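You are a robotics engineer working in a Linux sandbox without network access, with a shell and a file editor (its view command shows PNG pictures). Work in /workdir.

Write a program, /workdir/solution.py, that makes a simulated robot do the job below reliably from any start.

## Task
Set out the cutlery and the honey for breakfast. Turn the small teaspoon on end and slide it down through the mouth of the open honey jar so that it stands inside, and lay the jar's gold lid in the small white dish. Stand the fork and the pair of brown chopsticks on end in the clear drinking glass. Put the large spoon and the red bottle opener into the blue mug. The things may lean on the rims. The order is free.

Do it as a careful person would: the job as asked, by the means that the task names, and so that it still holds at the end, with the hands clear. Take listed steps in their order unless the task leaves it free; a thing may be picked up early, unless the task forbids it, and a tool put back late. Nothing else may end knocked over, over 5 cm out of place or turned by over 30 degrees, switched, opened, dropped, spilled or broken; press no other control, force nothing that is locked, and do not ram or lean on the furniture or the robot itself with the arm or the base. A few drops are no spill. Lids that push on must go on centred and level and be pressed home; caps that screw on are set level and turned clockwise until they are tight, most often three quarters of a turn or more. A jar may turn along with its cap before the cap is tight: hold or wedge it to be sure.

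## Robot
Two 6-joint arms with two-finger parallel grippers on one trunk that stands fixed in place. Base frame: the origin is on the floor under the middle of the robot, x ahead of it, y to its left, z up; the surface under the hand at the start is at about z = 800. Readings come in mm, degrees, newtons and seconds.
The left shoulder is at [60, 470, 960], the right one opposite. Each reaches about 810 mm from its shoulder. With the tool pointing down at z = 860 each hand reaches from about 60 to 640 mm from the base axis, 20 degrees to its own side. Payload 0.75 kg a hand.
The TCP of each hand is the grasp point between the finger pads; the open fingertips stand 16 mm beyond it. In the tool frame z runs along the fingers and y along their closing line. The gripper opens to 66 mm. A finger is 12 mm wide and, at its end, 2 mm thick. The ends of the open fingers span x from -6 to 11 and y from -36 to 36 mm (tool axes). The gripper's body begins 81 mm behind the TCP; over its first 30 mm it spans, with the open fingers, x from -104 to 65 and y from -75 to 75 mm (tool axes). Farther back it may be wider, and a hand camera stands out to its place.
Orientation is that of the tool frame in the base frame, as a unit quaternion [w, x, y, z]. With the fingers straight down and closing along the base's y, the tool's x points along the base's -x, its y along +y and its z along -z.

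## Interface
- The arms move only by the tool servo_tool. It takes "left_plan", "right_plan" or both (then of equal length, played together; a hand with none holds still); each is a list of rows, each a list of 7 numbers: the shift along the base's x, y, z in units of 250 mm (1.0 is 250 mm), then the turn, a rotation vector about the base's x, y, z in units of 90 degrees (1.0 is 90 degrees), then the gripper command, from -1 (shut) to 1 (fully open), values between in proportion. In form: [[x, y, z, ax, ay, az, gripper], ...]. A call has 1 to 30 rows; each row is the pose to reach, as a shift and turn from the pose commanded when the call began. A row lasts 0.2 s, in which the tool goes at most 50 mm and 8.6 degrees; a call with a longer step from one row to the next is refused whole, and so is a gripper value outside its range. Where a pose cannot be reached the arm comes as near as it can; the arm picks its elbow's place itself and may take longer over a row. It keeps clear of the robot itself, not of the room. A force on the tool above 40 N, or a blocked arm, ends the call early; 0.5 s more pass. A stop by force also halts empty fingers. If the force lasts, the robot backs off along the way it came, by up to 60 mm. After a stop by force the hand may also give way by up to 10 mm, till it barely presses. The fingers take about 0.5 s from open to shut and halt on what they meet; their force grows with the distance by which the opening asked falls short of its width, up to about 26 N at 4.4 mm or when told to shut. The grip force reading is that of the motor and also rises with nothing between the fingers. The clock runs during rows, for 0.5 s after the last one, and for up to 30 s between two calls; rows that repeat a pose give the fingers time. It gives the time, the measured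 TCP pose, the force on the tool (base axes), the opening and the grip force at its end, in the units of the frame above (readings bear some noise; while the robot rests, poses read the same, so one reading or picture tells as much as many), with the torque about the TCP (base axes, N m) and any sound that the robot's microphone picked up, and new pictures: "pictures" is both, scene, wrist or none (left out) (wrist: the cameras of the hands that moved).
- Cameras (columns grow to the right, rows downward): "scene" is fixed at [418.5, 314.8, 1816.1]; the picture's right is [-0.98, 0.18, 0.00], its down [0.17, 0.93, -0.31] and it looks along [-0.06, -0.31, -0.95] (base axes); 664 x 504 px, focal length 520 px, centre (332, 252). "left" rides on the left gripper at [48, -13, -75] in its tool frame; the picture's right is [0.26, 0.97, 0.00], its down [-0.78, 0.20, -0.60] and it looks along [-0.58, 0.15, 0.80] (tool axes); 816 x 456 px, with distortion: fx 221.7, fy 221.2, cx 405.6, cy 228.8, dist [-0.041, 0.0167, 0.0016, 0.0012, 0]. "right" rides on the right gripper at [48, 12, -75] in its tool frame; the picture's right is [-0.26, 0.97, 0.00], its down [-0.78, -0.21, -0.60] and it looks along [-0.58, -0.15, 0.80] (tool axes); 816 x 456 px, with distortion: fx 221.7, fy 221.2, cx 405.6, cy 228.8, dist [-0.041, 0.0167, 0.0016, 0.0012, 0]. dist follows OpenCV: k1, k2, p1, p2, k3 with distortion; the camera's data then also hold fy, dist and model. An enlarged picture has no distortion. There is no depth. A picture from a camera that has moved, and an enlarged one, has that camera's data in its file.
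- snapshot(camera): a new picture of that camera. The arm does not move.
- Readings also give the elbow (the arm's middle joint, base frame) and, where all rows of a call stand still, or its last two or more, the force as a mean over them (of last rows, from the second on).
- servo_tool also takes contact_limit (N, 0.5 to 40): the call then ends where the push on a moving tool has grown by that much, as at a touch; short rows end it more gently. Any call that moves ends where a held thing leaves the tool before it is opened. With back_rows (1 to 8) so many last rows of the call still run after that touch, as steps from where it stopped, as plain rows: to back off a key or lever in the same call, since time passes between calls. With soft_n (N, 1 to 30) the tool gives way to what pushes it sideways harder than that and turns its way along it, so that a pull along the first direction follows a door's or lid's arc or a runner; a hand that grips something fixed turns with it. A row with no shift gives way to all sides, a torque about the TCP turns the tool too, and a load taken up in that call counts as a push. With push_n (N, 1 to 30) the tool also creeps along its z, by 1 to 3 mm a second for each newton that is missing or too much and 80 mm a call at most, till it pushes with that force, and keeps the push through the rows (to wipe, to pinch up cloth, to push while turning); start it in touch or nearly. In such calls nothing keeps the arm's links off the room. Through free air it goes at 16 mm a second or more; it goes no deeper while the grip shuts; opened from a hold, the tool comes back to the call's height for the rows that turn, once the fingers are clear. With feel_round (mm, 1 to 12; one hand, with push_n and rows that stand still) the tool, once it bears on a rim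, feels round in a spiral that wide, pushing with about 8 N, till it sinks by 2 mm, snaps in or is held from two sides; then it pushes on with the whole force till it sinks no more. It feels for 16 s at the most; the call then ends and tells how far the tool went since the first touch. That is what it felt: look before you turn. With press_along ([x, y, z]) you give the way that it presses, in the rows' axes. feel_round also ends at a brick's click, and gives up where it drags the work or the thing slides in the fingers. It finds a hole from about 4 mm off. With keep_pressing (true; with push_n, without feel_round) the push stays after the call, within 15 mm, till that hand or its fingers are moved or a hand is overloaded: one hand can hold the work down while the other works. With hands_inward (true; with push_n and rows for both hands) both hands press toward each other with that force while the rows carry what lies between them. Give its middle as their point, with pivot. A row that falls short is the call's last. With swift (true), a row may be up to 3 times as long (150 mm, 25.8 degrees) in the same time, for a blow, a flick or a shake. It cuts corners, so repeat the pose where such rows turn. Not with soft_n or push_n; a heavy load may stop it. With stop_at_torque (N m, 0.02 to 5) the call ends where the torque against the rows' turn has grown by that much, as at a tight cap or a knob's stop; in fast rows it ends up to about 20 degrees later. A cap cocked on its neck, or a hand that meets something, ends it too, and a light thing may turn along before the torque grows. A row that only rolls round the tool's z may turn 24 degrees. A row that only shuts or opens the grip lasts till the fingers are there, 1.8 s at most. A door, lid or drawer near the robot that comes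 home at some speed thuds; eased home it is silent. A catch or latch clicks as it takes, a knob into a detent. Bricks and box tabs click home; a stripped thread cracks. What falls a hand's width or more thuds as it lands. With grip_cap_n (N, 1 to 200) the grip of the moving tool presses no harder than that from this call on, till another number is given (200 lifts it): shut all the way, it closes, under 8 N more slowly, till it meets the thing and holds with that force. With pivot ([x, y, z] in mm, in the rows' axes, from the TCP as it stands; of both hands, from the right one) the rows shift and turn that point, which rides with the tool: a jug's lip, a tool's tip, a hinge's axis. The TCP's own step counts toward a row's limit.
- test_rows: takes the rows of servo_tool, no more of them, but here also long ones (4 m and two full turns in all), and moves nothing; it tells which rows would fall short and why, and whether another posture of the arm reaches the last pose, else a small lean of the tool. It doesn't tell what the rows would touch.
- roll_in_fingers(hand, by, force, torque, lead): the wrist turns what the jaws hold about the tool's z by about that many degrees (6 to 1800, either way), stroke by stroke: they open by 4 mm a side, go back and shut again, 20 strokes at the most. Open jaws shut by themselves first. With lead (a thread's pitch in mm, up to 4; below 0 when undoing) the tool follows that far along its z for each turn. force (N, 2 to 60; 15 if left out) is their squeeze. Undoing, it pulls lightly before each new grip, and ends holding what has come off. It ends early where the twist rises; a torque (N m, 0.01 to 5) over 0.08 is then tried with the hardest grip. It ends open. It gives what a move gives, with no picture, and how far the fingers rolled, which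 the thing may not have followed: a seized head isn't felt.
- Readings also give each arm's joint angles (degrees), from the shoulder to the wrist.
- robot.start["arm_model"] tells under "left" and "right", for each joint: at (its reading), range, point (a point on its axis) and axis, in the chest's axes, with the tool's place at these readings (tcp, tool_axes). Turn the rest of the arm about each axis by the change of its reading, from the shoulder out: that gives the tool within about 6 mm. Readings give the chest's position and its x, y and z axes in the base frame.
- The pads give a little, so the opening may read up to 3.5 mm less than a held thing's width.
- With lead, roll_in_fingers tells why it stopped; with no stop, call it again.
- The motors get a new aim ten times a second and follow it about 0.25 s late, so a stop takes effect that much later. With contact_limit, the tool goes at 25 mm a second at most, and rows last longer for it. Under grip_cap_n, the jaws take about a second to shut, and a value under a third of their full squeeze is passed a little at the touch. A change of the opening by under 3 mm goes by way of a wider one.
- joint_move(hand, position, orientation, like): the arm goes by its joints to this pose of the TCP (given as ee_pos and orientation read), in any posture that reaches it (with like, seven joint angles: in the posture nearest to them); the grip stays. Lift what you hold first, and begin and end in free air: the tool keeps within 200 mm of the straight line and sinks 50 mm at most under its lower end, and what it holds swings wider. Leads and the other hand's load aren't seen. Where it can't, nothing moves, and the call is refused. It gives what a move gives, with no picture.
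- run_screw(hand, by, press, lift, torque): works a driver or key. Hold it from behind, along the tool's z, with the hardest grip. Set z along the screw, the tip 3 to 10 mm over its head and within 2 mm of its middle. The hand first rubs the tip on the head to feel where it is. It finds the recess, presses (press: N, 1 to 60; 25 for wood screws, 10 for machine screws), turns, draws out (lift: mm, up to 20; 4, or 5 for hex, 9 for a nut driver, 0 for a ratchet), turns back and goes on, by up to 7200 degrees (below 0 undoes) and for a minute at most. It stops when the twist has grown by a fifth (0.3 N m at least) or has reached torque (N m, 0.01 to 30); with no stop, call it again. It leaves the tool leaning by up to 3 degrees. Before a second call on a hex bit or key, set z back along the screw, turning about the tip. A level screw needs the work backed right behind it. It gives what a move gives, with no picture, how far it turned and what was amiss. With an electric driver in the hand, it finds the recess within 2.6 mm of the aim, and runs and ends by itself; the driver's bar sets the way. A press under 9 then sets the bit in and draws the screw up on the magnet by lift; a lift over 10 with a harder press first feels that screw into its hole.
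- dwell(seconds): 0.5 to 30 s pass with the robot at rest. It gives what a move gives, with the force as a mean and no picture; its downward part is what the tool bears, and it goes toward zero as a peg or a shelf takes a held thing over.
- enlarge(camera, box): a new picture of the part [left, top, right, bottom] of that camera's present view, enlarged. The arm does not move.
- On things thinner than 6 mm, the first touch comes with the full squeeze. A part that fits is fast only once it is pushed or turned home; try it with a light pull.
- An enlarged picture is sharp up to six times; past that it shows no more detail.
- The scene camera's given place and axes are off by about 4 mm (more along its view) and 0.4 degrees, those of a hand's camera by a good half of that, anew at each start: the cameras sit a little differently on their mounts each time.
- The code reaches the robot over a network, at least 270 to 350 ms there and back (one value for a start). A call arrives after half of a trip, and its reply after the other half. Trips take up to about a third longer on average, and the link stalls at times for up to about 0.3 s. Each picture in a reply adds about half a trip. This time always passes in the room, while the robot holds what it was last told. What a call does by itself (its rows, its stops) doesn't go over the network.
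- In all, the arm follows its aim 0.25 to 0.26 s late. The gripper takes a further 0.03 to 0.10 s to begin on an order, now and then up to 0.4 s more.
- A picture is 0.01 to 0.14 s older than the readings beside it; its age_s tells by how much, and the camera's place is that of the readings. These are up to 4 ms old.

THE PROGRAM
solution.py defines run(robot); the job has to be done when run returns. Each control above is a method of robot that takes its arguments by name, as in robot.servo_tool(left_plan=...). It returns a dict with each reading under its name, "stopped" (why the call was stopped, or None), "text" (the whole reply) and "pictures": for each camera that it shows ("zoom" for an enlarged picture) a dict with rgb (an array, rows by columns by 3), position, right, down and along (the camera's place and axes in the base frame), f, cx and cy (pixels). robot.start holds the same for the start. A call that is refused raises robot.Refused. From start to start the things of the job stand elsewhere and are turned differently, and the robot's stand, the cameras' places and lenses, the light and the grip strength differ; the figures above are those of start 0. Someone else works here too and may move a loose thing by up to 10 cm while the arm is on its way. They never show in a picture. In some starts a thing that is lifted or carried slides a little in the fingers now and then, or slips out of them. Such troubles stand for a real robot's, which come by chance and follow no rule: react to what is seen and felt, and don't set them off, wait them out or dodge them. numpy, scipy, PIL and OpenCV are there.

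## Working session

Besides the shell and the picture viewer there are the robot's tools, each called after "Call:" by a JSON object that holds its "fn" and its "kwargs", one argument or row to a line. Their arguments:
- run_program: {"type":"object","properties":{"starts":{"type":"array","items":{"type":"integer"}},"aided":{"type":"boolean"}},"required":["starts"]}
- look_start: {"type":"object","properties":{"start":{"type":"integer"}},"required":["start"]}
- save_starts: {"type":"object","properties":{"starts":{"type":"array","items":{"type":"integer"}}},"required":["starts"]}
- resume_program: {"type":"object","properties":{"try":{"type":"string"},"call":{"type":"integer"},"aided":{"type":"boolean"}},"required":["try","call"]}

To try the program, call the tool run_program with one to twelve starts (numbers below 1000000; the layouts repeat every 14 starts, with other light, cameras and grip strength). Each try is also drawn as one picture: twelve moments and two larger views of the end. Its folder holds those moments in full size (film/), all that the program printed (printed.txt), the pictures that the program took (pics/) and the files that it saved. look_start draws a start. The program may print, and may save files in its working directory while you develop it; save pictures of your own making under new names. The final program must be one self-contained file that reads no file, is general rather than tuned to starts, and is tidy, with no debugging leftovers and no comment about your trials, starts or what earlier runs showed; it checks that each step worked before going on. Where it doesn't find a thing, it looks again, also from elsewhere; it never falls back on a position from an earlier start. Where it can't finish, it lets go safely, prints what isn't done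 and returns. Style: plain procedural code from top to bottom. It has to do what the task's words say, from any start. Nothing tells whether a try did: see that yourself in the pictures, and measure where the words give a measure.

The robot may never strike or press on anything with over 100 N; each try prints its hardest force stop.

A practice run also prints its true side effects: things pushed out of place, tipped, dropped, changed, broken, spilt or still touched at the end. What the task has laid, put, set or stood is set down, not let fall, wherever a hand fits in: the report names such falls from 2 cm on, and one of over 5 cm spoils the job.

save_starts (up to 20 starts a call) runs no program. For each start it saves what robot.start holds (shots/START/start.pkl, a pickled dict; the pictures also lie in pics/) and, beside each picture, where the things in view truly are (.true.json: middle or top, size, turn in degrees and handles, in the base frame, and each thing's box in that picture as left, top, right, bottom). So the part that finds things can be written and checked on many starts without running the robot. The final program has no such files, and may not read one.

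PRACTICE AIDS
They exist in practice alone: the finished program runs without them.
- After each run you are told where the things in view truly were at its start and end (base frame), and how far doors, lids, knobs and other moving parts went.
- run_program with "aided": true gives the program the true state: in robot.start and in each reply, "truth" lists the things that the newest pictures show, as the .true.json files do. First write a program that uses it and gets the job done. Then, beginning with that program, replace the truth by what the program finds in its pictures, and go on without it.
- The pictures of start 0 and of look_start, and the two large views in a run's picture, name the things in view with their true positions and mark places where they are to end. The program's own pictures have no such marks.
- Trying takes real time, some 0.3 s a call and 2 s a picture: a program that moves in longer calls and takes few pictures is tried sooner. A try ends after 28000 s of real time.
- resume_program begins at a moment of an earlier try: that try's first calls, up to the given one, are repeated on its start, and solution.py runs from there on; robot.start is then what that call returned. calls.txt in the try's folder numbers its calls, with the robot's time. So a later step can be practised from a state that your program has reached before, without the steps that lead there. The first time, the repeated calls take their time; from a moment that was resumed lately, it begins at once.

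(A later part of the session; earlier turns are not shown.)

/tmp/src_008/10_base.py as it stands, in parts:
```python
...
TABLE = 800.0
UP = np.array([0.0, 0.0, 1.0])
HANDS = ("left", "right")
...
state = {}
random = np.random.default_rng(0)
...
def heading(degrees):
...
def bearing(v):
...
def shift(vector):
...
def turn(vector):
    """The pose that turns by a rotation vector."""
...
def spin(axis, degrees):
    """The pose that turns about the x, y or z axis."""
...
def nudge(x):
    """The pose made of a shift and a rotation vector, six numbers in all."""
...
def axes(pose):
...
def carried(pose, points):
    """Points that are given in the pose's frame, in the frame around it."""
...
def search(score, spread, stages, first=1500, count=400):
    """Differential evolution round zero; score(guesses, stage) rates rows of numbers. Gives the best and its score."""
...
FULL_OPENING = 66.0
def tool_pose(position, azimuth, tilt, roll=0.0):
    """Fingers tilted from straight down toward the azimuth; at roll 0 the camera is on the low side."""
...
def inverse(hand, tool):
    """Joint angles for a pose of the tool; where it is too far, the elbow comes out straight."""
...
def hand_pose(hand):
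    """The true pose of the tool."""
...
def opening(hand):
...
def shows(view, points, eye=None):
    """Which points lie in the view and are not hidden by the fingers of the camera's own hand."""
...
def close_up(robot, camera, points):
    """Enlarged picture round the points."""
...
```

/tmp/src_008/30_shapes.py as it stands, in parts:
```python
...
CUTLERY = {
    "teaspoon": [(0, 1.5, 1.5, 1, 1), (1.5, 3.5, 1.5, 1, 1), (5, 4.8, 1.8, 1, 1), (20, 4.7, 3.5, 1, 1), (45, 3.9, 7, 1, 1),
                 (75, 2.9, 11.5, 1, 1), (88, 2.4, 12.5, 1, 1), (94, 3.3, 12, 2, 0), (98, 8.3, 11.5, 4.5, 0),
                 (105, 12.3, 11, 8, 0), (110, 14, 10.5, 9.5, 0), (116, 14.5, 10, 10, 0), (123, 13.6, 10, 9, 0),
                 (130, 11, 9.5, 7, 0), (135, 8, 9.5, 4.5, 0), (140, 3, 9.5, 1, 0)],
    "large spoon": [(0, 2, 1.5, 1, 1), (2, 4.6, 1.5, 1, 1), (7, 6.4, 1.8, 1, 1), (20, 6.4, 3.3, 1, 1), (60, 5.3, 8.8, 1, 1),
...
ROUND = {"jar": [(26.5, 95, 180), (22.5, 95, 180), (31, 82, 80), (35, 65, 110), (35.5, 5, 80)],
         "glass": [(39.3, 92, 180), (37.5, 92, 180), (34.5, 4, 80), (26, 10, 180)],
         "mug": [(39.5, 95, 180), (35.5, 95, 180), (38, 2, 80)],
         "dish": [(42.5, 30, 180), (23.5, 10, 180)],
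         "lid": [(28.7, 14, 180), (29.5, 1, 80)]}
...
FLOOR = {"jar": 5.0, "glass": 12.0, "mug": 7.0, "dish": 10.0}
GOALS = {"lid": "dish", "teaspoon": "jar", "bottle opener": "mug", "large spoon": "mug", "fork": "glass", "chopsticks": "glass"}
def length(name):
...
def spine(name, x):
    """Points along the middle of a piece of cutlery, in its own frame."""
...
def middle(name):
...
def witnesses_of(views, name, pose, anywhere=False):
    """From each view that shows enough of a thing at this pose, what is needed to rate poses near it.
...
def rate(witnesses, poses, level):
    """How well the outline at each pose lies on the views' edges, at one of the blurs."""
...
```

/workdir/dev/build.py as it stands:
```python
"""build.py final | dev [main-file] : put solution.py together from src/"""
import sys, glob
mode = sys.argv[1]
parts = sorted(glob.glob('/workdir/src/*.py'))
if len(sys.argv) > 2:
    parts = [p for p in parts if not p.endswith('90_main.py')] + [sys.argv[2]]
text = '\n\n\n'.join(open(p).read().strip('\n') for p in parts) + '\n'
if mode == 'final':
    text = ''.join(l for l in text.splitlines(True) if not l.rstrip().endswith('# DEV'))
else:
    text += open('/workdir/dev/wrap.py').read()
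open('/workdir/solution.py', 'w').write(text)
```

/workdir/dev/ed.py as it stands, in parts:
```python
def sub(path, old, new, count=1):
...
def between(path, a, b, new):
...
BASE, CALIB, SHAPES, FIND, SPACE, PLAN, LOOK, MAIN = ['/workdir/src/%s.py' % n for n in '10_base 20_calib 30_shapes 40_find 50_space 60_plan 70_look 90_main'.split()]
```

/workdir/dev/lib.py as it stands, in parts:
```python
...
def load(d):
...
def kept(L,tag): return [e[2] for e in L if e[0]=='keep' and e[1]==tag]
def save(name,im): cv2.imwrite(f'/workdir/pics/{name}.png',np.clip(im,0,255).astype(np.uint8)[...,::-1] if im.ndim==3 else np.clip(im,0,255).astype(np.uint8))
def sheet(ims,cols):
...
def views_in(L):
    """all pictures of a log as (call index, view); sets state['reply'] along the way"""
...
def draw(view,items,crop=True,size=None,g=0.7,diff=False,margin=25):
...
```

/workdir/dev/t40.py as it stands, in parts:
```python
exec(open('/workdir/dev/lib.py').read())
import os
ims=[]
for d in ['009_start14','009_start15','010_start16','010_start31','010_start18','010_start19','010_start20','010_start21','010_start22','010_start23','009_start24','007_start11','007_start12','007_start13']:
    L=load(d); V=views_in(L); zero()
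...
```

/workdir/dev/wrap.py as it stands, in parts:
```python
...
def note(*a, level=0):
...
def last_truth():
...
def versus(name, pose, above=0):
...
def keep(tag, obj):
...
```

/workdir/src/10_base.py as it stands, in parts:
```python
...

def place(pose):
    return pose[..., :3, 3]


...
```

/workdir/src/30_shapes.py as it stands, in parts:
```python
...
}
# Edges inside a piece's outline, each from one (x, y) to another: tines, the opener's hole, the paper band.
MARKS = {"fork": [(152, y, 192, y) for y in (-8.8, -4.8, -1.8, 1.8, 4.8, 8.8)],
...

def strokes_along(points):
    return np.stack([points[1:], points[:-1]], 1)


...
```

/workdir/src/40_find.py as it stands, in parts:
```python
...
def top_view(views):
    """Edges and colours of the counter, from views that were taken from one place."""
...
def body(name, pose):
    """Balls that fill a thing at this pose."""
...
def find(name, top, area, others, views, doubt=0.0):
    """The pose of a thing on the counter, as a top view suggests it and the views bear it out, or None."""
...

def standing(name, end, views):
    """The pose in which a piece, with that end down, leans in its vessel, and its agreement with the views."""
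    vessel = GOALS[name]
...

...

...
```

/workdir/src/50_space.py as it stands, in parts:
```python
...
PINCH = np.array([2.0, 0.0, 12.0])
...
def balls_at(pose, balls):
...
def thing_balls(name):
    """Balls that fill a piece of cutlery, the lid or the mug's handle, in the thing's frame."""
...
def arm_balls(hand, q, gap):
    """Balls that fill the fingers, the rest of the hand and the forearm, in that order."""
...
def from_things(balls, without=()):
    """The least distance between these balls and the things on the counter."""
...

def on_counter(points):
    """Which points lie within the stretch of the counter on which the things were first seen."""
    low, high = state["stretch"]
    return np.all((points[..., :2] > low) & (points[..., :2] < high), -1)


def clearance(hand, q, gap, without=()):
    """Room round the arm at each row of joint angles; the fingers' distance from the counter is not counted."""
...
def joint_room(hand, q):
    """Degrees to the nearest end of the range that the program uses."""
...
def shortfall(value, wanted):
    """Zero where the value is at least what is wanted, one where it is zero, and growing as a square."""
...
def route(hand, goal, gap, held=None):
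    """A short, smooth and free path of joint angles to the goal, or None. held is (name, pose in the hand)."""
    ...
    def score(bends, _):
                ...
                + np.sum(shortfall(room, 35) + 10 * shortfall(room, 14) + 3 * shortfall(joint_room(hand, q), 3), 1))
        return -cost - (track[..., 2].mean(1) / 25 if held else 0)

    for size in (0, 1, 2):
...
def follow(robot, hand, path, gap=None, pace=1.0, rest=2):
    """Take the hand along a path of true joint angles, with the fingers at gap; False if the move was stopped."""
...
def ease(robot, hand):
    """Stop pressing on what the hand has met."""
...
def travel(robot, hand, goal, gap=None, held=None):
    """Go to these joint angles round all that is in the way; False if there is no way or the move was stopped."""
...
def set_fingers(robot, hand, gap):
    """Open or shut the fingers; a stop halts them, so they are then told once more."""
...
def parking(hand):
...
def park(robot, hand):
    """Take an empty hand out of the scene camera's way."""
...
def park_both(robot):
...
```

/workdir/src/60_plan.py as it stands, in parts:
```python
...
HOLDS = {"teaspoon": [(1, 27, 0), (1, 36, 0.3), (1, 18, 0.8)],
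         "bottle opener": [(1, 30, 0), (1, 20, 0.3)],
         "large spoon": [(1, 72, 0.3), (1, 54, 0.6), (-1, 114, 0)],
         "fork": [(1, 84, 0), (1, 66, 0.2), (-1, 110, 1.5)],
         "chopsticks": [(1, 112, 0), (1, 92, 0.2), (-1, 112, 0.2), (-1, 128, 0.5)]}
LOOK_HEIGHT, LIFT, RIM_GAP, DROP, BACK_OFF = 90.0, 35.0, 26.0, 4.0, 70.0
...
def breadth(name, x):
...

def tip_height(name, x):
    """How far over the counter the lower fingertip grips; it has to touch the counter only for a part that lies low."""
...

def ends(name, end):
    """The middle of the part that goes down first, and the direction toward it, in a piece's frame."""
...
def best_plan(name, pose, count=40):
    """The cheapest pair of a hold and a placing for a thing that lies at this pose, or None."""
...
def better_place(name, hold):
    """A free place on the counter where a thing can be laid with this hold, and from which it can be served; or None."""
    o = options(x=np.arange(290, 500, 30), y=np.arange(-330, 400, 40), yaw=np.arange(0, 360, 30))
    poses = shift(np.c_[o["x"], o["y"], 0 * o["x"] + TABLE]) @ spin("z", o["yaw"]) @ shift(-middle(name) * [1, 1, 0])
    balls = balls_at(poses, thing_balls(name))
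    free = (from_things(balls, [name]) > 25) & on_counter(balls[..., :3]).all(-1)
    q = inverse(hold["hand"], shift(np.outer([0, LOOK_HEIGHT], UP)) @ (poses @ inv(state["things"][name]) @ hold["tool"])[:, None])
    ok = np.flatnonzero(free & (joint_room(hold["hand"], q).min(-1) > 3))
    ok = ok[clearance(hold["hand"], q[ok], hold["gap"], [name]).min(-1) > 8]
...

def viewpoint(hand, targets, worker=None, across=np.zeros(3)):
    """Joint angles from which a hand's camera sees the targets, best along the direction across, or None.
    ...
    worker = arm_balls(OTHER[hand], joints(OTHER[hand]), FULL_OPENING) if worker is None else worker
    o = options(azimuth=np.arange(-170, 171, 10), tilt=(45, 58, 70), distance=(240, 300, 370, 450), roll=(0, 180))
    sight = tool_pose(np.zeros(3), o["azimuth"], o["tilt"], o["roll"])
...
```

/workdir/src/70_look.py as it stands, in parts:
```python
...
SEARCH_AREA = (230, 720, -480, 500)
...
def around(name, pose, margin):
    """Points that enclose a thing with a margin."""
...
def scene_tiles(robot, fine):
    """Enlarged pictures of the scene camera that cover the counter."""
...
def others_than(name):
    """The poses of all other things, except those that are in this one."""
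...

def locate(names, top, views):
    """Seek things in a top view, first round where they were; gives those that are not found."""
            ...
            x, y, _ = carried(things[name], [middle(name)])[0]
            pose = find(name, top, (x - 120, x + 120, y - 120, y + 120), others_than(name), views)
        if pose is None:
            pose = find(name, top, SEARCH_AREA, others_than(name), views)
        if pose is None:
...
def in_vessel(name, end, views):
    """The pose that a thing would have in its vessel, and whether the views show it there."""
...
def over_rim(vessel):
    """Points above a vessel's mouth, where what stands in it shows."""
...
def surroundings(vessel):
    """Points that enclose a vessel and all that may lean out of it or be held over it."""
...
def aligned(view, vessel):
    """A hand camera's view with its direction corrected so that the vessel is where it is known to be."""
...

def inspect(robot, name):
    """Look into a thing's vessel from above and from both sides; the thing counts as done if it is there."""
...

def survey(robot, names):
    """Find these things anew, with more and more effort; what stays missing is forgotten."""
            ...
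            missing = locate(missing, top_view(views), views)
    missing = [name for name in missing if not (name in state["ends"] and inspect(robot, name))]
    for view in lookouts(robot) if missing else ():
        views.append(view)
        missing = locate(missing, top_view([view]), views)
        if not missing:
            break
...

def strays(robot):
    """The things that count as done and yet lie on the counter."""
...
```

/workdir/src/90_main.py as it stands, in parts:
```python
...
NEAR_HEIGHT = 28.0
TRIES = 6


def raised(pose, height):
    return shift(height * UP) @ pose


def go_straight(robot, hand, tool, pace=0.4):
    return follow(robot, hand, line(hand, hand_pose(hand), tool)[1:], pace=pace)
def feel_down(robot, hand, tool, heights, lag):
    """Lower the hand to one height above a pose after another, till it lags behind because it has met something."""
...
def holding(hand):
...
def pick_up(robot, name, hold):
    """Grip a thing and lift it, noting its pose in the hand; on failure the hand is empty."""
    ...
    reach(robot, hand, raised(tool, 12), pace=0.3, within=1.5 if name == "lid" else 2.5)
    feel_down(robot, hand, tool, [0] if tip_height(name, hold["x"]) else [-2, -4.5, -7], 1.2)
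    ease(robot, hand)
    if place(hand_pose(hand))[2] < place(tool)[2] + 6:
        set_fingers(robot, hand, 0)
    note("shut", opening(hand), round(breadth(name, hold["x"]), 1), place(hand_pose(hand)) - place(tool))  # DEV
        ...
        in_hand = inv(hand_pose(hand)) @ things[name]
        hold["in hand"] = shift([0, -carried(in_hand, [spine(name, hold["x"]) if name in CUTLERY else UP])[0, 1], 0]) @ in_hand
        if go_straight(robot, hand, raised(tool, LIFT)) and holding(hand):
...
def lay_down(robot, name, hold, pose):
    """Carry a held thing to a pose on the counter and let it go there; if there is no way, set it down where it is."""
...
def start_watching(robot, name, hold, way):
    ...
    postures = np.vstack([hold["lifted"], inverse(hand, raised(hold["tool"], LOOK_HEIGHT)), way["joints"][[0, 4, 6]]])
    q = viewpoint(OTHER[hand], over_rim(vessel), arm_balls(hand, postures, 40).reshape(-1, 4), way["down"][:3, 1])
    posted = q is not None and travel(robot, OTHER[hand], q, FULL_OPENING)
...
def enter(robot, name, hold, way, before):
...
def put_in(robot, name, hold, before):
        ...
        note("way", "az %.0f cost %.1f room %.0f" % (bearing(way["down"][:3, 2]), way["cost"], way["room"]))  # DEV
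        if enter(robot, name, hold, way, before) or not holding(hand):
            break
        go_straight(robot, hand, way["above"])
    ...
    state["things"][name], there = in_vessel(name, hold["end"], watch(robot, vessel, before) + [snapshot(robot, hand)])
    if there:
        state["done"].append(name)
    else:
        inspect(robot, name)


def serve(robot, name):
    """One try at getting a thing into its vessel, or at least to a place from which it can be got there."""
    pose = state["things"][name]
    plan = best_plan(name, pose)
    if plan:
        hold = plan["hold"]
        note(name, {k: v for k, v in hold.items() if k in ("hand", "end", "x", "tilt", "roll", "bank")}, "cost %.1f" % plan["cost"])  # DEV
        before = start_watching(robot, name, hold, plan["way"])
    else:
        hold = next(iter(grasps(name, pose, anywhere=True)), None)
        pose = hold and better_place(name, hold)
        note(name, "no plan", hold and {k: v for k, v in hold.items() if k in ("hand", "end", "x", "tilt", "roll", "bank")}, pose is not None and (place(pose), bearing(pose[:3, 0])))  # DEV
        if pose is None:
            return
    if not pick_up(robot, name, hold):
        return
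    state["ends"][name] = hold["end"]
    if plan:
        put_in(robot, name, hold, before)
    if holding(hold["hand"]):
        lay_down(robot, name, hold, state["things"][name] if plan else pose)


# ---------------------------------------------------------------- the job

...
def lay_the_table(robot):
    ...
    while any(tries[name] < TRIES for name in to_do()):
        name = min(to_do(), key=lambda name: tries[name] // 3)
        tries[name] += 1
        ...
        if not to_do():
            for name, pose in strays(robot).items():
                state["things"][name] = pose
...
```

View /workdir/pics/hand.png

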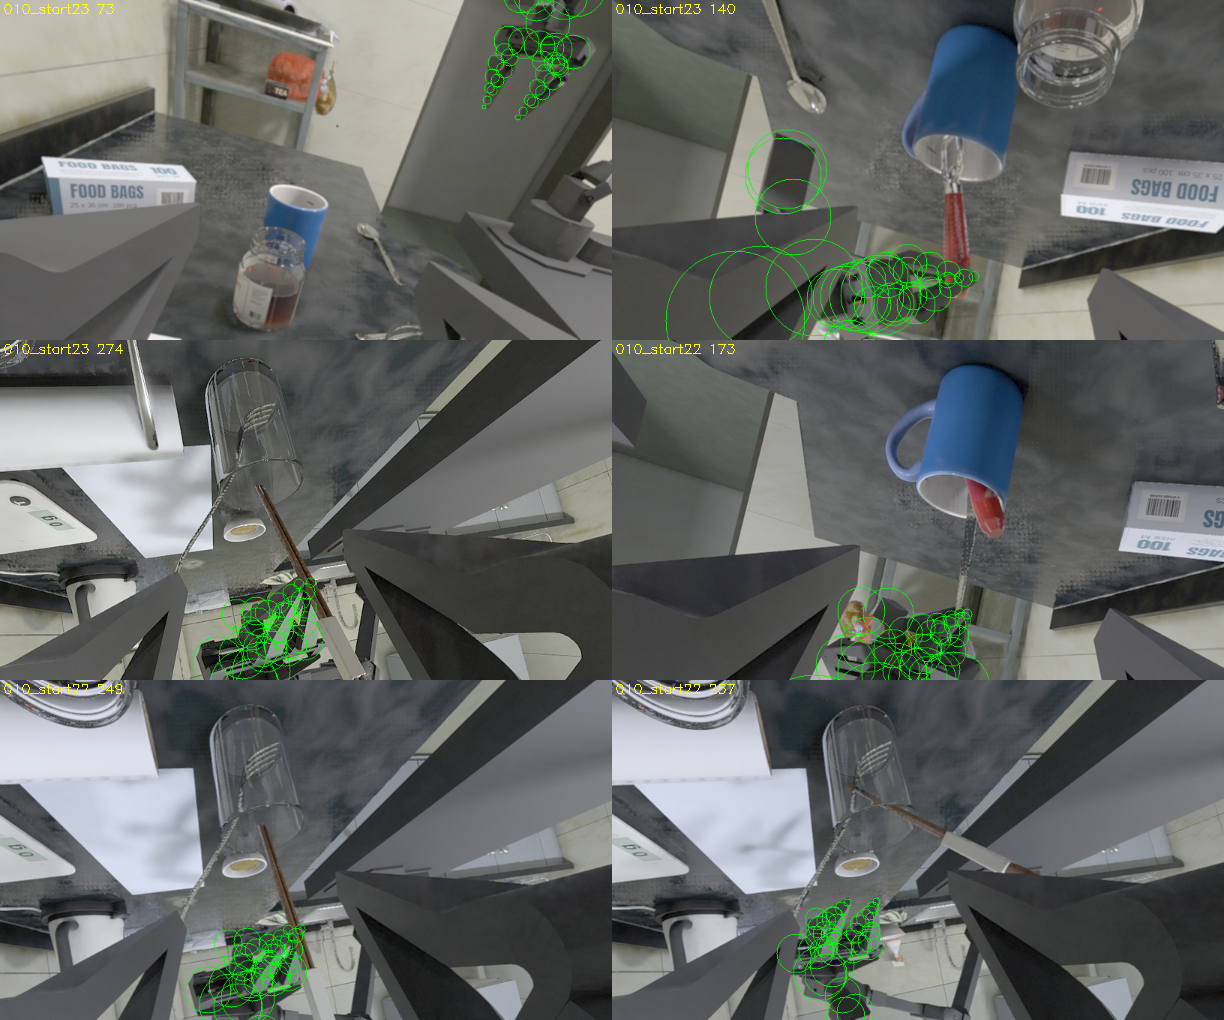

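```bash
cd /workdir && grep -h "in vessel" runs/009*/notes.txt runs/010*/notes.txt | awk '{n=$6; v=$7; if(n=="large"||n=="bottle"){v=$8}; a[n]=a[n]" "v} END{for(k in a) print k, a[k]}'; cat > dev/t42.py <<'E'
exec(open('/workdir/dev/lib.py').read())
ims=[]
L=load('010_start18'); state['errors']=kept(L,'errors')[-1]
for name,end,views,things,pose,truth in kept(L,'in vessel'):
    if name!='teaspoon': continue
    state['things']=things
    print([t for t in truth if t['name']=='teaspoon'])
    for v in views:
        ims.append(draw(v,[(name,pose,(0,255,0))],size=(400,330),diff='before' in v,margin=50))
save('v18',sheet(ims,3))
E
OMP_NUM_THREADS=1 python3 dev/t42.py
```

```text
chopsticks  0.20 0.21 0.27 0.21 0.26 0.19 0.22 0.28 0.18 0.20 0.24
lid  0.40 0.43 0.41 0.41 0.35 0.39 0.36 0.37 0.41 0.38 0.37 0.40
large  0.19 0.25 0.19 0.18 0.22 0.28 0.18 0.16 0.22 0.18 0.21 0.23
teaspoon  0.17 0.19 0.17 0.14 0.21 0.10 0.15 0.21 0.22 0.15 0.23 0.16
bottle  0.33 0.34 0.22 0.34 0.30 0.29 0.30 0.27 0.25 0.29 0.32 0.25
fork  0.20 0.22 0.23 0.25 0.22 0.24 0.25 0.25 0.21 0.21 0.24
[{'name': 'teaspoon', 'centre': [556.0, -53.0, 870.0], 'size': [140.0, 29.0, 14.0], 'yaw': -101.0, 'tilt': 74, 'foot_top_z': [800.0, 940.0], 'handles': [[557.0, -47.0, 889.0]]}]
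[{'name': 'teaspoon', 'centre': [556.0, -53.0, 870.0], 'size': [140.0, 29.0, 14.0], 'yaw': -101.0, 'tilt': 74, 'foot_top_z': [800.0, 940.0], 'handles': [[557.0, -47.0, 889.0]]}]
```

View /workdir/pics/v18.png

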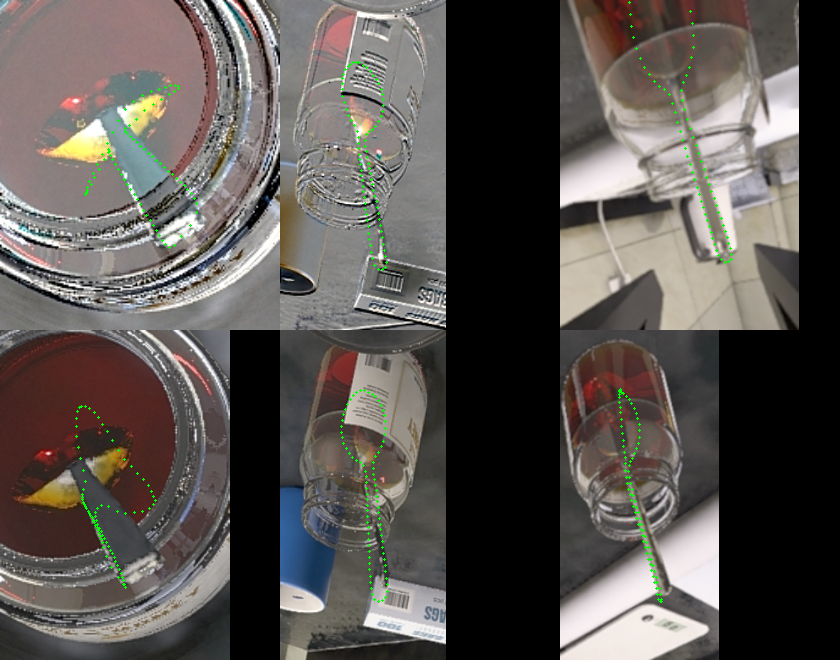

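```bash
cd /workdir && cp -r src old/src_010 && cat > dev/e1.py <<'E'
exec(open('/workdir/dev/ed.py').read())
# geometry
sub(BASE,'''def place(pose):''','''def raised(pose, height):
    return shift(np.multiply.outer(height, UP)) @ pose


def place(pose):''')
sub(MAIN,'''def raised(pose, height):
    return shift(height * UP) @ pose


''','')
sub(SHAPES,'''def strokes_along(points):''','''def skin(name):
    """Points on the surface of a piece of cutlery or of the lid, in its own frame."""
    if name == "lid":
        return np.vstack([radius * heading(np.arange(0, 360, 20)) + height * UP for radius, height, _ in ROUND[name]])
    x, width, z, below, above = np.array(CUTLERY[name], float).T
    return np.vstack([np.c_[x, y, h] for y, h in ((width, z), (-width, z), (0 * x, z - below), (0 * x, z + above))])


def grounded(name, pose):
    """The pose, shifted up or down till the thing just touches the counter."""
    return raised(pose, TABLE - carried(pose, skin(name))[..., 2].min(-1))


def lying(name, face_down):
    """The pose in which a thing lies on the bare counter along x, with its middle over the origin."""
    poses = grounded(name, spin("y", np.arange(-12, 12.1, 0.5) if face_down else [0]) @ spin("x", 180 * face_down) @ shift(-middle(name)))
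    return poses[carried(poses, skin(name))[..., 2].mean(-1).argmin()]


def strokes_along(points):''')
sub(FIND,'''def standing(name, end, views):''','''def fallen(name, rough, views):
    """The pose near a rough one of a thing that may lie face down or propped up, and its agreement with the views."""
    centre = carried(rough, [middle(name)])[0]
    spread = np.array([12, 12, 5, 14 if name in ("lid", "bottle opener") else 6, 14, 6 if name in CUTLERY else 0.0])
    found = []
    for face_down in (False, True) if name in TWO_FACED else (False,):
        plain = spin("z", bearing(rough[:3, 0])) @ raised(lying(name, face_down), -TABLE)

        def poses(numbers):
            pose = shift(centre + numbers[..., :3]) @ plain @ nudge(numbers * [0, 0, 0, 1, 1, 1])
            return raised(grounded(name, pose @ shift(0 * centre)), np.abs(numbers[..., 2]))

        def score(guesses, level):
            return rate(witnesses, poses(guesses), level) - 0.01 * np.sum(np.tanh(np.abs(guesses / (spread + 1e-6)))[:, 2:5], -1)

        witnesses = witnesses_of(views, name, poses(0 * spread))
        if witnesses:
            best, agreement = search(score, spread, (0, 0, 0, 1, 1, 1, 2, 2, 2, 3, 3, 3, 3), 5000, 600)
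            found.append((poses(best), agreement))
    note("fallen", name, [round(float(f[1]), 2) for f in found])  # DEV
    return max(found, key=lambda entry: entry[1], default=(rough, 0.0))


def standing(name, end, views):''')
sub(FIND,'''        plain = spin("z", bearing(rough[:3, 0])) @ raised(lying(name, face_down), -TABLE)

        def poses(numbers):
            pose = shift(centre + numbers[..., :3]) @ plain @ nudge(numbers * [0, 0, 0, 1, 1, 1])
            return raised(grounded(name, pose @ shift(0 * centre)), np.abs(numbers[..., 2]))
''','''        plain = raised(lying(name, face_down), -TABLE)

        def poses(numbers):
            pose = shift(centre + numbers[..., :3]) @ spin("z", bearing(rough[:3, 0])) @ turn(numbers[..., 3:]) @ plain
            return raised(grounded(name, pose), np.abs(numbers[..., 2]))
''')
sub(SHAPES,'''# Edges inside a piece's outline''','''TWO_FACED = ("teaspoon", "large spoon", "fork")
# Edges inside a piece's outline''')
# space
sub(SPACE,'''def on_counter(points):
    """Which points lie within the stretch of the counter on which the things were first seen."""
    low, high = state["stretch"]
    return np.all((points[..., :2] > low) & (points[..., :2] < high), -1)
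''','''def inland(points):
    """How far points lie within the stretch of the counter on which the things were first seen."""
    low, high = state["stretch"]
    return np.minimum(points[..., :2] - low, high - points[..., :2]).min(-1)


def from_vessels(points):
    """How far points are, seen from above, from the middle of the nearest vessel."""
    vessels = np.array([place(state["things"][name])[:2] for name in FLOOR if name in state["things"]])
    return norm(points[..., None, :2] - vessels, axis=-1).min(-1)
''')
sub(SPACE,'''        return -cost - (track[..., 2].mean(1) / 25 if held else 0)
''','''        if held:
            # A load keeps low and over the free part of the counter for as long as it can.
            cost += np.mean(track[..., 2] / 25 + 25 * shortfall(from_vessels(track), 160) + 15 * shortfall(inland(track), 70), 1)
        return -cost
''')
# plan
between(PLAN,'def tip_height(name, x):','def ends(name, end):','''def grip_point(name, pose, x):
    return carried(pose, [spine(name, x) if name in CUTLERY else 7 * UP])[0]


def tip_height(name, pose, x):
    """How far over the counter the lower fingertip grips; it has to touch the counter only for a part that lies low."""
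    height = grip_point(name, pose, x)[2] - TABLE
    return max(height - 1, 5) if name == "lid" else max(height - 11, 2) if height >= 8 else 0


def slope(name, pose, azimuth):
    """By how many degrees a thing at this pose rises toward the azimuth."""
    if name in CUTLERY:
        return np.degrees(np.arctan2(pose[2, 0], pose[:3, 0] @ heading(azimuth)) + np.pi / 2) % 180 - 90
    return -np.degrees(np.arctan(pose[:3, 2] @ heading(azimuth) / pose[2, 2]))


def grasp_pose(name, pose, hold):
    """The tool's pose for a hold on a thing that lies at this pose."""
    azimuth = hold["azimuth"] if name == "lid" else bearing(hold["end"] * pose[:3, 0])
    tool = spin("z", azimuth) @ spin("x", hold["bank"]) @ tool_pose(np.zeros(3), 0, hold["tilt"] + slope(name, pose, azimuth), hold["roll"])
    tips = carried(tool, [(x, y * hold["gap"] / 2, 16) for x in (-4, 8) for y in (-1, 1)])
    height = TABLE + tip_height(name, pose, hold["x"]) - tips[:, 2].min()
    return shift(np.r_[(grip_point(name, pose, hold["x"]) - axes(tool) @ PINCH)[:2], height]) @ tool


def holds_on(name, pose, anywhere):
    """The ways to hold a thing, each with a cost. With anywhere, they are only meant for moving it on the counter."""
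    if name == "lid":
        return [dict(azimuth=azimuth, tilt=tilt, roll=roll, bank=0, gap=FULL_OPENING, end=0, x=0,
                     cost=abs(tilt) / 20 + (slope(name, pose, azimuth + 90) / 6) ** 2)
                for azimuth in range(0, 360, 20) for tilt, roll in ((0, 0), (14, 0), (14, 180), (26, 0), (26, 180))]
    places, tilts = HOLDS[name], (-22, -12, -3, 6, 14, 22, 30)
    if anywhere:
        places = [(1, x, (3 * (x / length(name) - 0.55)) ** 2 + breadth(name, x) / 30) for x in np.linspace(0.08, 0.85, 10) * length(name)]
        tilts = range(-42, 43, 12)
    holds = []
    for end, x, cost in places:
        height = grip_point(name, pose, x)[2] - TABLE
        # Banking lifts one fingertip, which would then miss a thin part that lies low.
        widest = 19 if height >= 10 else 10 if height >= 8 or name == "chopsticks" else 0
        holds += [dict(end=end, x=x, tilt=tilt, roll=roll, bank=bank, gap=round(breadth(name, x) + (22 if bank == 0 else 16)),
                       cost=cost + ((tilt - 14 * (not anywhere)) / 22) ** 2 + (bank / min(9, 1.1 * height + 0.1)) ** 2 + 3 * shortfall(height, 3))
                  for tilt in tilts for roll in (0, 180) for bank in (0, -10, 10, -19, 19) if abs(bank) <= widest]
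    return holds


def grasps(name, pose, anywhere=False):
    """The holds that a hand can take on a thing at this pose, each with its cost; the best comes first."""
    holds = holds_on(name, pose, anywhere)
    tools = np.array([grasp_pose(name, pose, hold) for hold in holds])
    found = []
    for hand in HANDS:
        q = inverse(hand, raised(tools[:, None], np.array([0, LIFT, LOOK_HEIGHT])))
        spare = np.where(np.ptp(q, axis=1).max(-1) < 60, joint_room(hand, q).min(-1), -1)
        for gap in {hold["gap"] for hold in holds}:
            ok = np.flatnonzero((spare > 0) & [hold["gap"] == gap for hold in holds])
            for k, room in zip(ok, clearance(hand, q[ok], gap, [name]).min(-1)):
                if room > (0 if anywhere else 4):
                    cost = holds[k]["cost"] + 6 * shortfall(room, 16) + 2 * shortfall(spare[k], 10)
                    found.append(dict(holds[k], hand=hand, tool=tools[k], lifted=q[k, 1], cost=cost))
    return sorted(found, key=lambda hold: hold["cost"])


''')
sub(PLAN,'''    poses = shift(np.c_[o["x"], o["y"], 0 * o["x"] + TABLE]) @ spin("z", o["yaw"]) @ shift(-middle(name) * [1, 1, 0])
    balls = balls_at(poses, thing_balls(name))
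    free = (from_things(balls, [name]) > 25) & on_counter(balls[..., :3]).all(-1)
    q = inverse(hold["hand"], shift(np.outer([0, LOOK_HEIGHT], UP)) @ (poses @ inv(state["things"][name]) @ hold["tool"])[:, None])
''','''    plain, moves = lying(name, state["things"][name][2, 2] < 0), shift(np.c_[o["x"], o["y"], 0 * o["x"]]) @ spin("z", o["yaw"])
    poses = moves @ plain
    balls = balls_at(poses, thing_balls(name))
    free = (from_things(balls, [name]) > 25) & (inland(balls[..., :3]).min(-1) > 0)
    q = inverse(hold["hand"], raised((moves @ grasp_pose(name, plain, hold))[:, None], np.array([0, LOOK_HEIGHT])))
''')
sub(PLAN,'''def viewpoint(hand, targets, worker=None, across=np.zeros(3)):''','''def viewpoint(hand, targets, tilts=(45, 58, 70), worker=None, across=np.zeros(3)):''')
sub(PLAN,'''tilt=(45, 58, 70), distance''','''tilt=tilts, distance''')
sub(MAIN,'''over_rim(vessel), arm_balls(hand, postures, 40).reshape(-1, 4), way["down"][:3, 1])''','''over_rim(vessel), worker=arm_balls(hand, postures, 40).reshape(-1, 4), across=way["down"][:3, 1])''')
# look
between(LOOK,'def inspect(robot, name):','def survey(robot, names):','''def look_round(robot, points, targets, tilts):
    """Close views of the points from above and from a place of each hand that sees the targets."""
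    park_both(robot)
    views = [close_up(robot, "scene", points)]
    for hand in HANDS:
        q = viewpoint(hand, targets, tilts)
        if q is not None and travel(robot, hand, q, FULL_OPENING):
            views.append(close_up(robot, hand, points))
        park(robot, hand)
    return views


def inspect(robot, name):
    """Whether a thing is seen in its vessel from above and from both sides; its pose there is then noted."""
    vessel = GOALS[name]
    scene, *sides = look_round(robot, surroundings(vessel), over_rim(vessel), (45, 58, 70))
    pose, there = in_vessel(name, state["ends"][name], [scene] + [aligned(view, vessel) for view in sides])
    if there:
        state["things"][name] = pose
    return there


def examine(robot, name):
    """Find out how a thing lies that has been handled: it may have turned over, or rest on something."""
    rough = state["things"][name]
    views = look_round(robot, around(name, rough, 35), body(name, rough)[:16:4, :3] + 15 * UP, (25, 38, 50))
    pose, agreement = fallen(name, rough, views)
    note("examined", name, "%.2f" % agreement, place(pose)[2] - TABLE, pose[2, :3] * 57.3, versus(name, pose))  # DEV
    keep("fallen", (name, rough, views, state["things"], pose, last_truth()))  # DEV
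    if agreement > 0.15:
        state["things"][name] = pose


''')
sub(LOOK,'''    missing = [name for name in missing if not (name in state["ends"] and inspect(robot, name))]
''','''    state["done"] += [name for name in missing if name in state["ends"] and inspect(robot, name)]
    missing = [name for name in missing if name not in state["done"]]
''')
sub(LOOK,'''def locate(names, top, views):''','''def locate(names, top, views, doubt=0.0):''')
sub(LOOK,'''(x - 120, x + 120, y - 120, y + 120), others_than(name), views)''','''(x - 120, x + 120, y - 120, y + 120), others_than(name), views, doubt)''')
sub(LOOK,'''find(name, top, SEARCH_AREA, others_than(name), views)''','''find(name, top, SEARCH_AREA, others_than(name), views, doubt)''')
sub(LOOK,'''        missing = locate(missing, top_view([view]), views)
''','''        missing = locate(missing, top_view([view]), views, 0.03)
''')
between(LOOK,'def strays(robot):',None,'''def strays(robot, names):
    """Those of these things that should be in their vessels and yet are seen on the counter, with their poses."""
    park_both(robot)
    views = scene_tiles(robot, False)
    top = top_view(views)
    found = {name: find(name, top, SEARCH_AREA, state["things"], views, 0.1) for name in names}
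    keep("strays", (views, state["things"], state["background"]))  # DEV
    note("strays", [name for name, pose in found.items() if pose is not None])  # DEV
    return {name: pose for name, pose in found.items() if pose is not None}
''') if False else None
t=open(LOOK).read(); t=t[:t.index('def strays(robot):')]+'''def strays(robot, names):
    """Those of these things that should be in their vessels and yet are seen on the counter, with their poses."""
    park_both(robot)
    views = scene_tiles(robot, False)
    top = top_view(views)
    found = {name: find(name, top, SEARCH_AREA, state["things"], views, 0.1) for name in names}
    keep("strays", (views, state["things"], state["background"]))  # DEV
    note("strays", [name for name, pose in found.items() if pose is not None])  # DEV
    return {name: pose for name, pose in found.items() if pose is not None}
'''; open(LOOK,'w').write(t)
# main
sub(MAIN,'''    feel_down(robot, hand, tool, [0] if tip_height(name, hold["x"]) else [-2, -4.5, -7], 1.2)
    ease(robot, hand)
    if place(hand_pose(hand))[2] < place(tool)[2] + 6:
''','''    tips = tip_height(name, things[name], hold["x"])
    feel_down(robot, hand, tool, [6, 3, 0] if tips > 7 else [0] if tips else [-2, -4.5, -7], 2.5 if tips else 1.2)
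    ease(robot, hand)
    state["ends"][name] = hold["end"]
    if place(hand_pose(hand))[2] < place(tool)[2] + (10 if tips > 7 else 6):
''')
sub(MAIN,'''-carried(in_hand, [spine(name, hold["x"]) if name in CUTLERY else UP])[0, 1], 0]''','''-grip_point(name, in_hand, hold["x"])[1], 0]''')
sub(MAIN,'''        if enter(robot, name, hold, way, before) or not holding(hand):
''','''        entered = enter(robot, name, hold, way, before)
        if entered or not holding(hand):
''')
sub(MAIN,'''    if there:
        state["done"].append(name)
    else:
        inspect(robot, name)
''','''    if there or inspect(robot, name) or entered and not strays(robot, [name]):
        state["done"].append(name)
''')
between(MAIN,'def serve(robot, name):','# ---------------------------------------------------------------- the job','''def serve(robot, name):
    """One try at getting a thing into its vessel, or at least to a place from which it can be got there."""
    handled = name in state["ends"]
    if handled:
        examine(robot, name)
    plan = best_plan(name, state["things"][name])
    if plan:
        hold, aside = plan["hold"], None if handled else state["things"][name]
        note(name, {k: v for k, v in hold.items() if k in ("hand", "end", "x", "tilt", "roll", "bank")}, "cost %.1f" % plan["cost"])  # DEV
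        before = start_watching(robot, name, hold, plan["way"])
    else:
        hold, aside = relocation(name)
        note(name, "no plan", hold and {k: v for k, v in hold.items() if k in ("hand", "end", "x", "tilt", "roll", "bank", "cost")}, aside is not None and (place(aside), bearing(aside[:3, 0])))  # DEV
    if not (hold and pick_up(robot, name, hold)):
        return
    if plan:
        put_in(robot, name, hold, before)
    if holding(hold["hand"]):
        aside = better_place(name, hold) if aside is None else aside
        lay_down(robot, name, hold, state["things"][name] if aside is None else aside)


''')
sub(PLAN,'''def viewpoint(hand,''','''def relocation(name):
    """A hold with which a thing can be moved to a better place, and that place; or two Nones."""
    holds = grasps(name, state["things"][name], anywhere=True)
    for hold in holds[:2] + holds[2::len(holds) // 4 + 1]:
        pose = better_place(name, hold)
        if pose is not None:
            return hold, pose
    return None, None


def viewpoint(hand,''')
sub(MAIN,'TRIES = 6','TRIES, IN_A_ROW = 10, 5')
sub(MAIN,'tries[name] // 3','tries[name] // IN_A_ROW')
sub(MAIN,'strays(robot).items()','strays(robot, state["done"]).items()')
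E
python3 dev/e1.py && cat dev/ed.py && grep -n "on_counter\|tip_height" src/*.py
```

```text
def sub(path, old, new, count=1):
    s = open(path).read()
    assert s.count(old) >= 1, (path, old)
    open(path, 'w').write(s.replace(old, new, count))
def between(path, a, b, new):
    s = open(path).read()
    i = s.index(a); j = s.index(b, i) if b else len(s)
    open(path, 'w').write(s[:i] + new + s[j:])
BASE, CALIB, SHAPES, FIND, SPACE, PLAN, LOOK, MAIN = ['/workdir/src/%s.py' % n for n in '10_base 20_calib 30_shapes 40_find 50_space 60_plan 70_look 90_main'.split()]
src/60_plan.py:26:def tip_height(name, pose, x):
src/60_plan.py:44:    height = TABLE + tip_height(name, pose, hold["x"]) - tips[:, 2].min()
src/90_main.py:90:    tips = tip_height(name, things[name], hold["x"])
```

```bash
cd /workdir && cat > dev/e2.py <<'E'
exec(open('/workdir/dev/ed.py').read())
sub(SHAPES,'''radius * heading(np.arange(0, 360, 20)) + height * UP for radius, height, _ in ROUND[name]])
    x, width''','''29 * heading(np.arange(0, 360, 20)) + height * UP for height in (0, 14)])
    x, width''')
E
python3 dev/e2.py; cat >> dev/wrap.py <<'E'
import sys as _sys
_travel, _DROPS, _RNG = travel, {}, []
def travel(robot, hand, goal, gap=None, held=None):
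    if not _RNG: _RNG.append(np.random.default_rng(int(robot.start['pictures']['scene']['rgb'].sum()) + SALT))
    rng = _RNG[0]
    if held and _sys._getframe(1).f_code.co_name == 'put_in' and _DROPS.get(held[0], 0) < 2 and rng.random() < SABOTAGE / (1 + _DROPS.get(held[0], 0)):
        path = route(hand, goal, max(opening(hand), gap or 0), held)
        if path is None: return False
        _DROPS[held[0]] = _DROPS.get(held[0], 0) + 1
        k = int(rng.integers(20, 114))
        if follow(robot, hand, path[1:k], None, 0.8, rest=0):
            note('PRACTICE DROP', held[0], k, carried(hand_pose(hand) @ held[1], [middle(held[0])])[0])
            follow(robot, hand, path[k:k + 2], min(66, opening(hand) + 9), rest=3)
            set_fingers(robot, hand, 0)
        return False
    return _travel(robot, hand, goal, gap, held)
E
python3 - <<'E'
s=open('/workdir/dev/build.py').read()
s=s.replace("    text += open('/workdir/dev/wrap.py').read()","    import os\n    text += open('/workdir/dev/wrap.py').read() + 'SABOTAGE, SALT = %s, %s\\n' % (os.environ.get('SAB', 0), os.environ.get('SALT', 0))")
open('/workdir/dev/build.py','w').write(s)
E
cat > dev/t43.py <<'E'
exec(open('/workdir/dev/lib.py').read())
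for n in list(CUTLERY)+['lid']:
    for fd in (False,True):
        p=lying(n,fd); print(n,fd,'pitch %.1f'%slope(n,p,0), np.array([grip_point(n,p,x)[2]-TABLE for x in np.linspace(0.08,0.85,10)*(length(n) if n!='lid' else 0)]))
L=load('010_start23'); state['errors']=kept(L,'errors')[-1]
V=views_in(L)
looks=[l for l in kept(L,'look') if l[0]=='teaspoon']
name,view,known,pose,truth=looks[-2]
things=kept(L,'in vessel')[0][3]; state['things']=dict(things); state['things']['teaspoon']=known
sc=[v for n,v in V if 99<=n<=102 and v['camera']=='scene']
t=time.time(); p,a=fallen(name,known,sc+[view]); print(time.time()-t,a,p[:3],[x for x in truth if x['name']=='teaspoon'])
save('f23',sheet([draw(v,[(name,p,(0,255,0))],size=(400,330)) for v in sc+[view] if shows(v,place(p)[None])[0]],3))
state['things']['teaspoon']=p; state['done']=['lid']; state['stretch']=np.array([230,-400]),np.array([650,350])
state['reply']=[e[2] for e in L if e[0]=='servo_tool'][0]
for h in HANDS:
    P=parking(h); x,y,z,w=Rotation.from_matrix(axes(P)).as_quat(); state['reply'][h+'_ee_pos']=place(P); state['reply'][h+'_orientation']=[w,x,y,z]
t=time.time(); pl=best_plan(name,p); print(pl and (pl['cost'],{k:v for k,v in pl['hold'].items() if k not in('tool','lifted')}),time.time()-t)
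t=time.time(); h,a=relocation(name); print(h and {k:v for k,v in h.items() if k not in('tool','lifted')},a,time.time()-t)
E
OMP_NUM_THREADS=1 python3 dev/t43.py
```

```text
teaspoon False pitch 0.0 [ 2.5  3.9  5.6  7.3  9.1 10.9 12.1 10.5  6.5  5.2]
teaspoon True pitch 4.5 [ 5.   4.5  3.7  3.   2.1  1.3  1.   3.5  8.5 10.7]
large spoon False pitch 0.0 [ 2.7  4.9  7.1  9.4 11.9 14.5 16.  13.9  8.   6.6]
large spoon True pitch 4.5 [ 6.6  5.7  4.8  3.7  2.5  1.3  1.   4.4 11.5 14.2]
fork False pitch 0.0 [ 2.3  3.8  5.6  7.6  9.6 11.  10.3  5.2  1.9  3.1]
fork True pitch 5.5 [ 2.   2.1  2.   1.6  1.2  1.4  3.6 10.4 15.3 15.7]
bottle opener False pitch 0.0 [11.1 11.3 11.3 11.1 11.  11.  11.  11.  11.  11. ]
bottle opener True pitch -5.0 [14.4 13.1 12.  11.1 10.2  9.1  8.1  7.   6.   4.9]
chopsticks False pitch 0.0 [4. 4. 4. 4. 4. 4. 4. 4. 4. 4.]
chopsticks True pitch 0.0 [4. 4. 4. 4. 4. 4. 4. 4. 4. 4.]
lid False pitch -0.0 [7. 7. 7. 7. 7. 7. 7. 7. 7. 7.]
lid True pitch 0.0 [7. 7. 7. 7. 7. 7. 7. 7. 7. 7.]
fallen teaspoon [0.42, 0.46]
1.9994456768035889 0.46258077645898815 [[ -0.1  -0.9  -0.3 558.6]
 [ -1.   -0.    0.3  27.7]
 [ -0.3   0.3  -0.9 849. ]] [{'name': 'teaspoon', 'centre': [555.0, -35.0, 826.0], 'size': [140.0, 29.0, 14.0], 'yaw': -95.0, 'tilt': 162, 'foot_top_z': [797.0, 855.0], 'handles': [[557.0, -17.0, 832.0]]}]
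None 0.12885069847106934
{'end': 1, 'x': np.float64(47.13333333333333), 'tilt': -6, 'roll': 0, 'bank': 19, 'gap': 24, 'cost': np.float64(5.448963402337219), 'hand': 'right'} [[ -0.   -1.   -0.  380. ]
 [ -1.    0.   -0.1 -59.4]
 [  0.1   0.   -1.  806.6]
 [  0.    0.    0.    1. ]] 1.2967188358306885
```

```bash
cd /workdir && SAB=0.8 python3 dev/build.py dev && python3 -c "import ast;ast.parse(open('solution.py').read())" && tail -1 solution.py
```

```text
SABOTAGE, SALT = 0.8, 0
```

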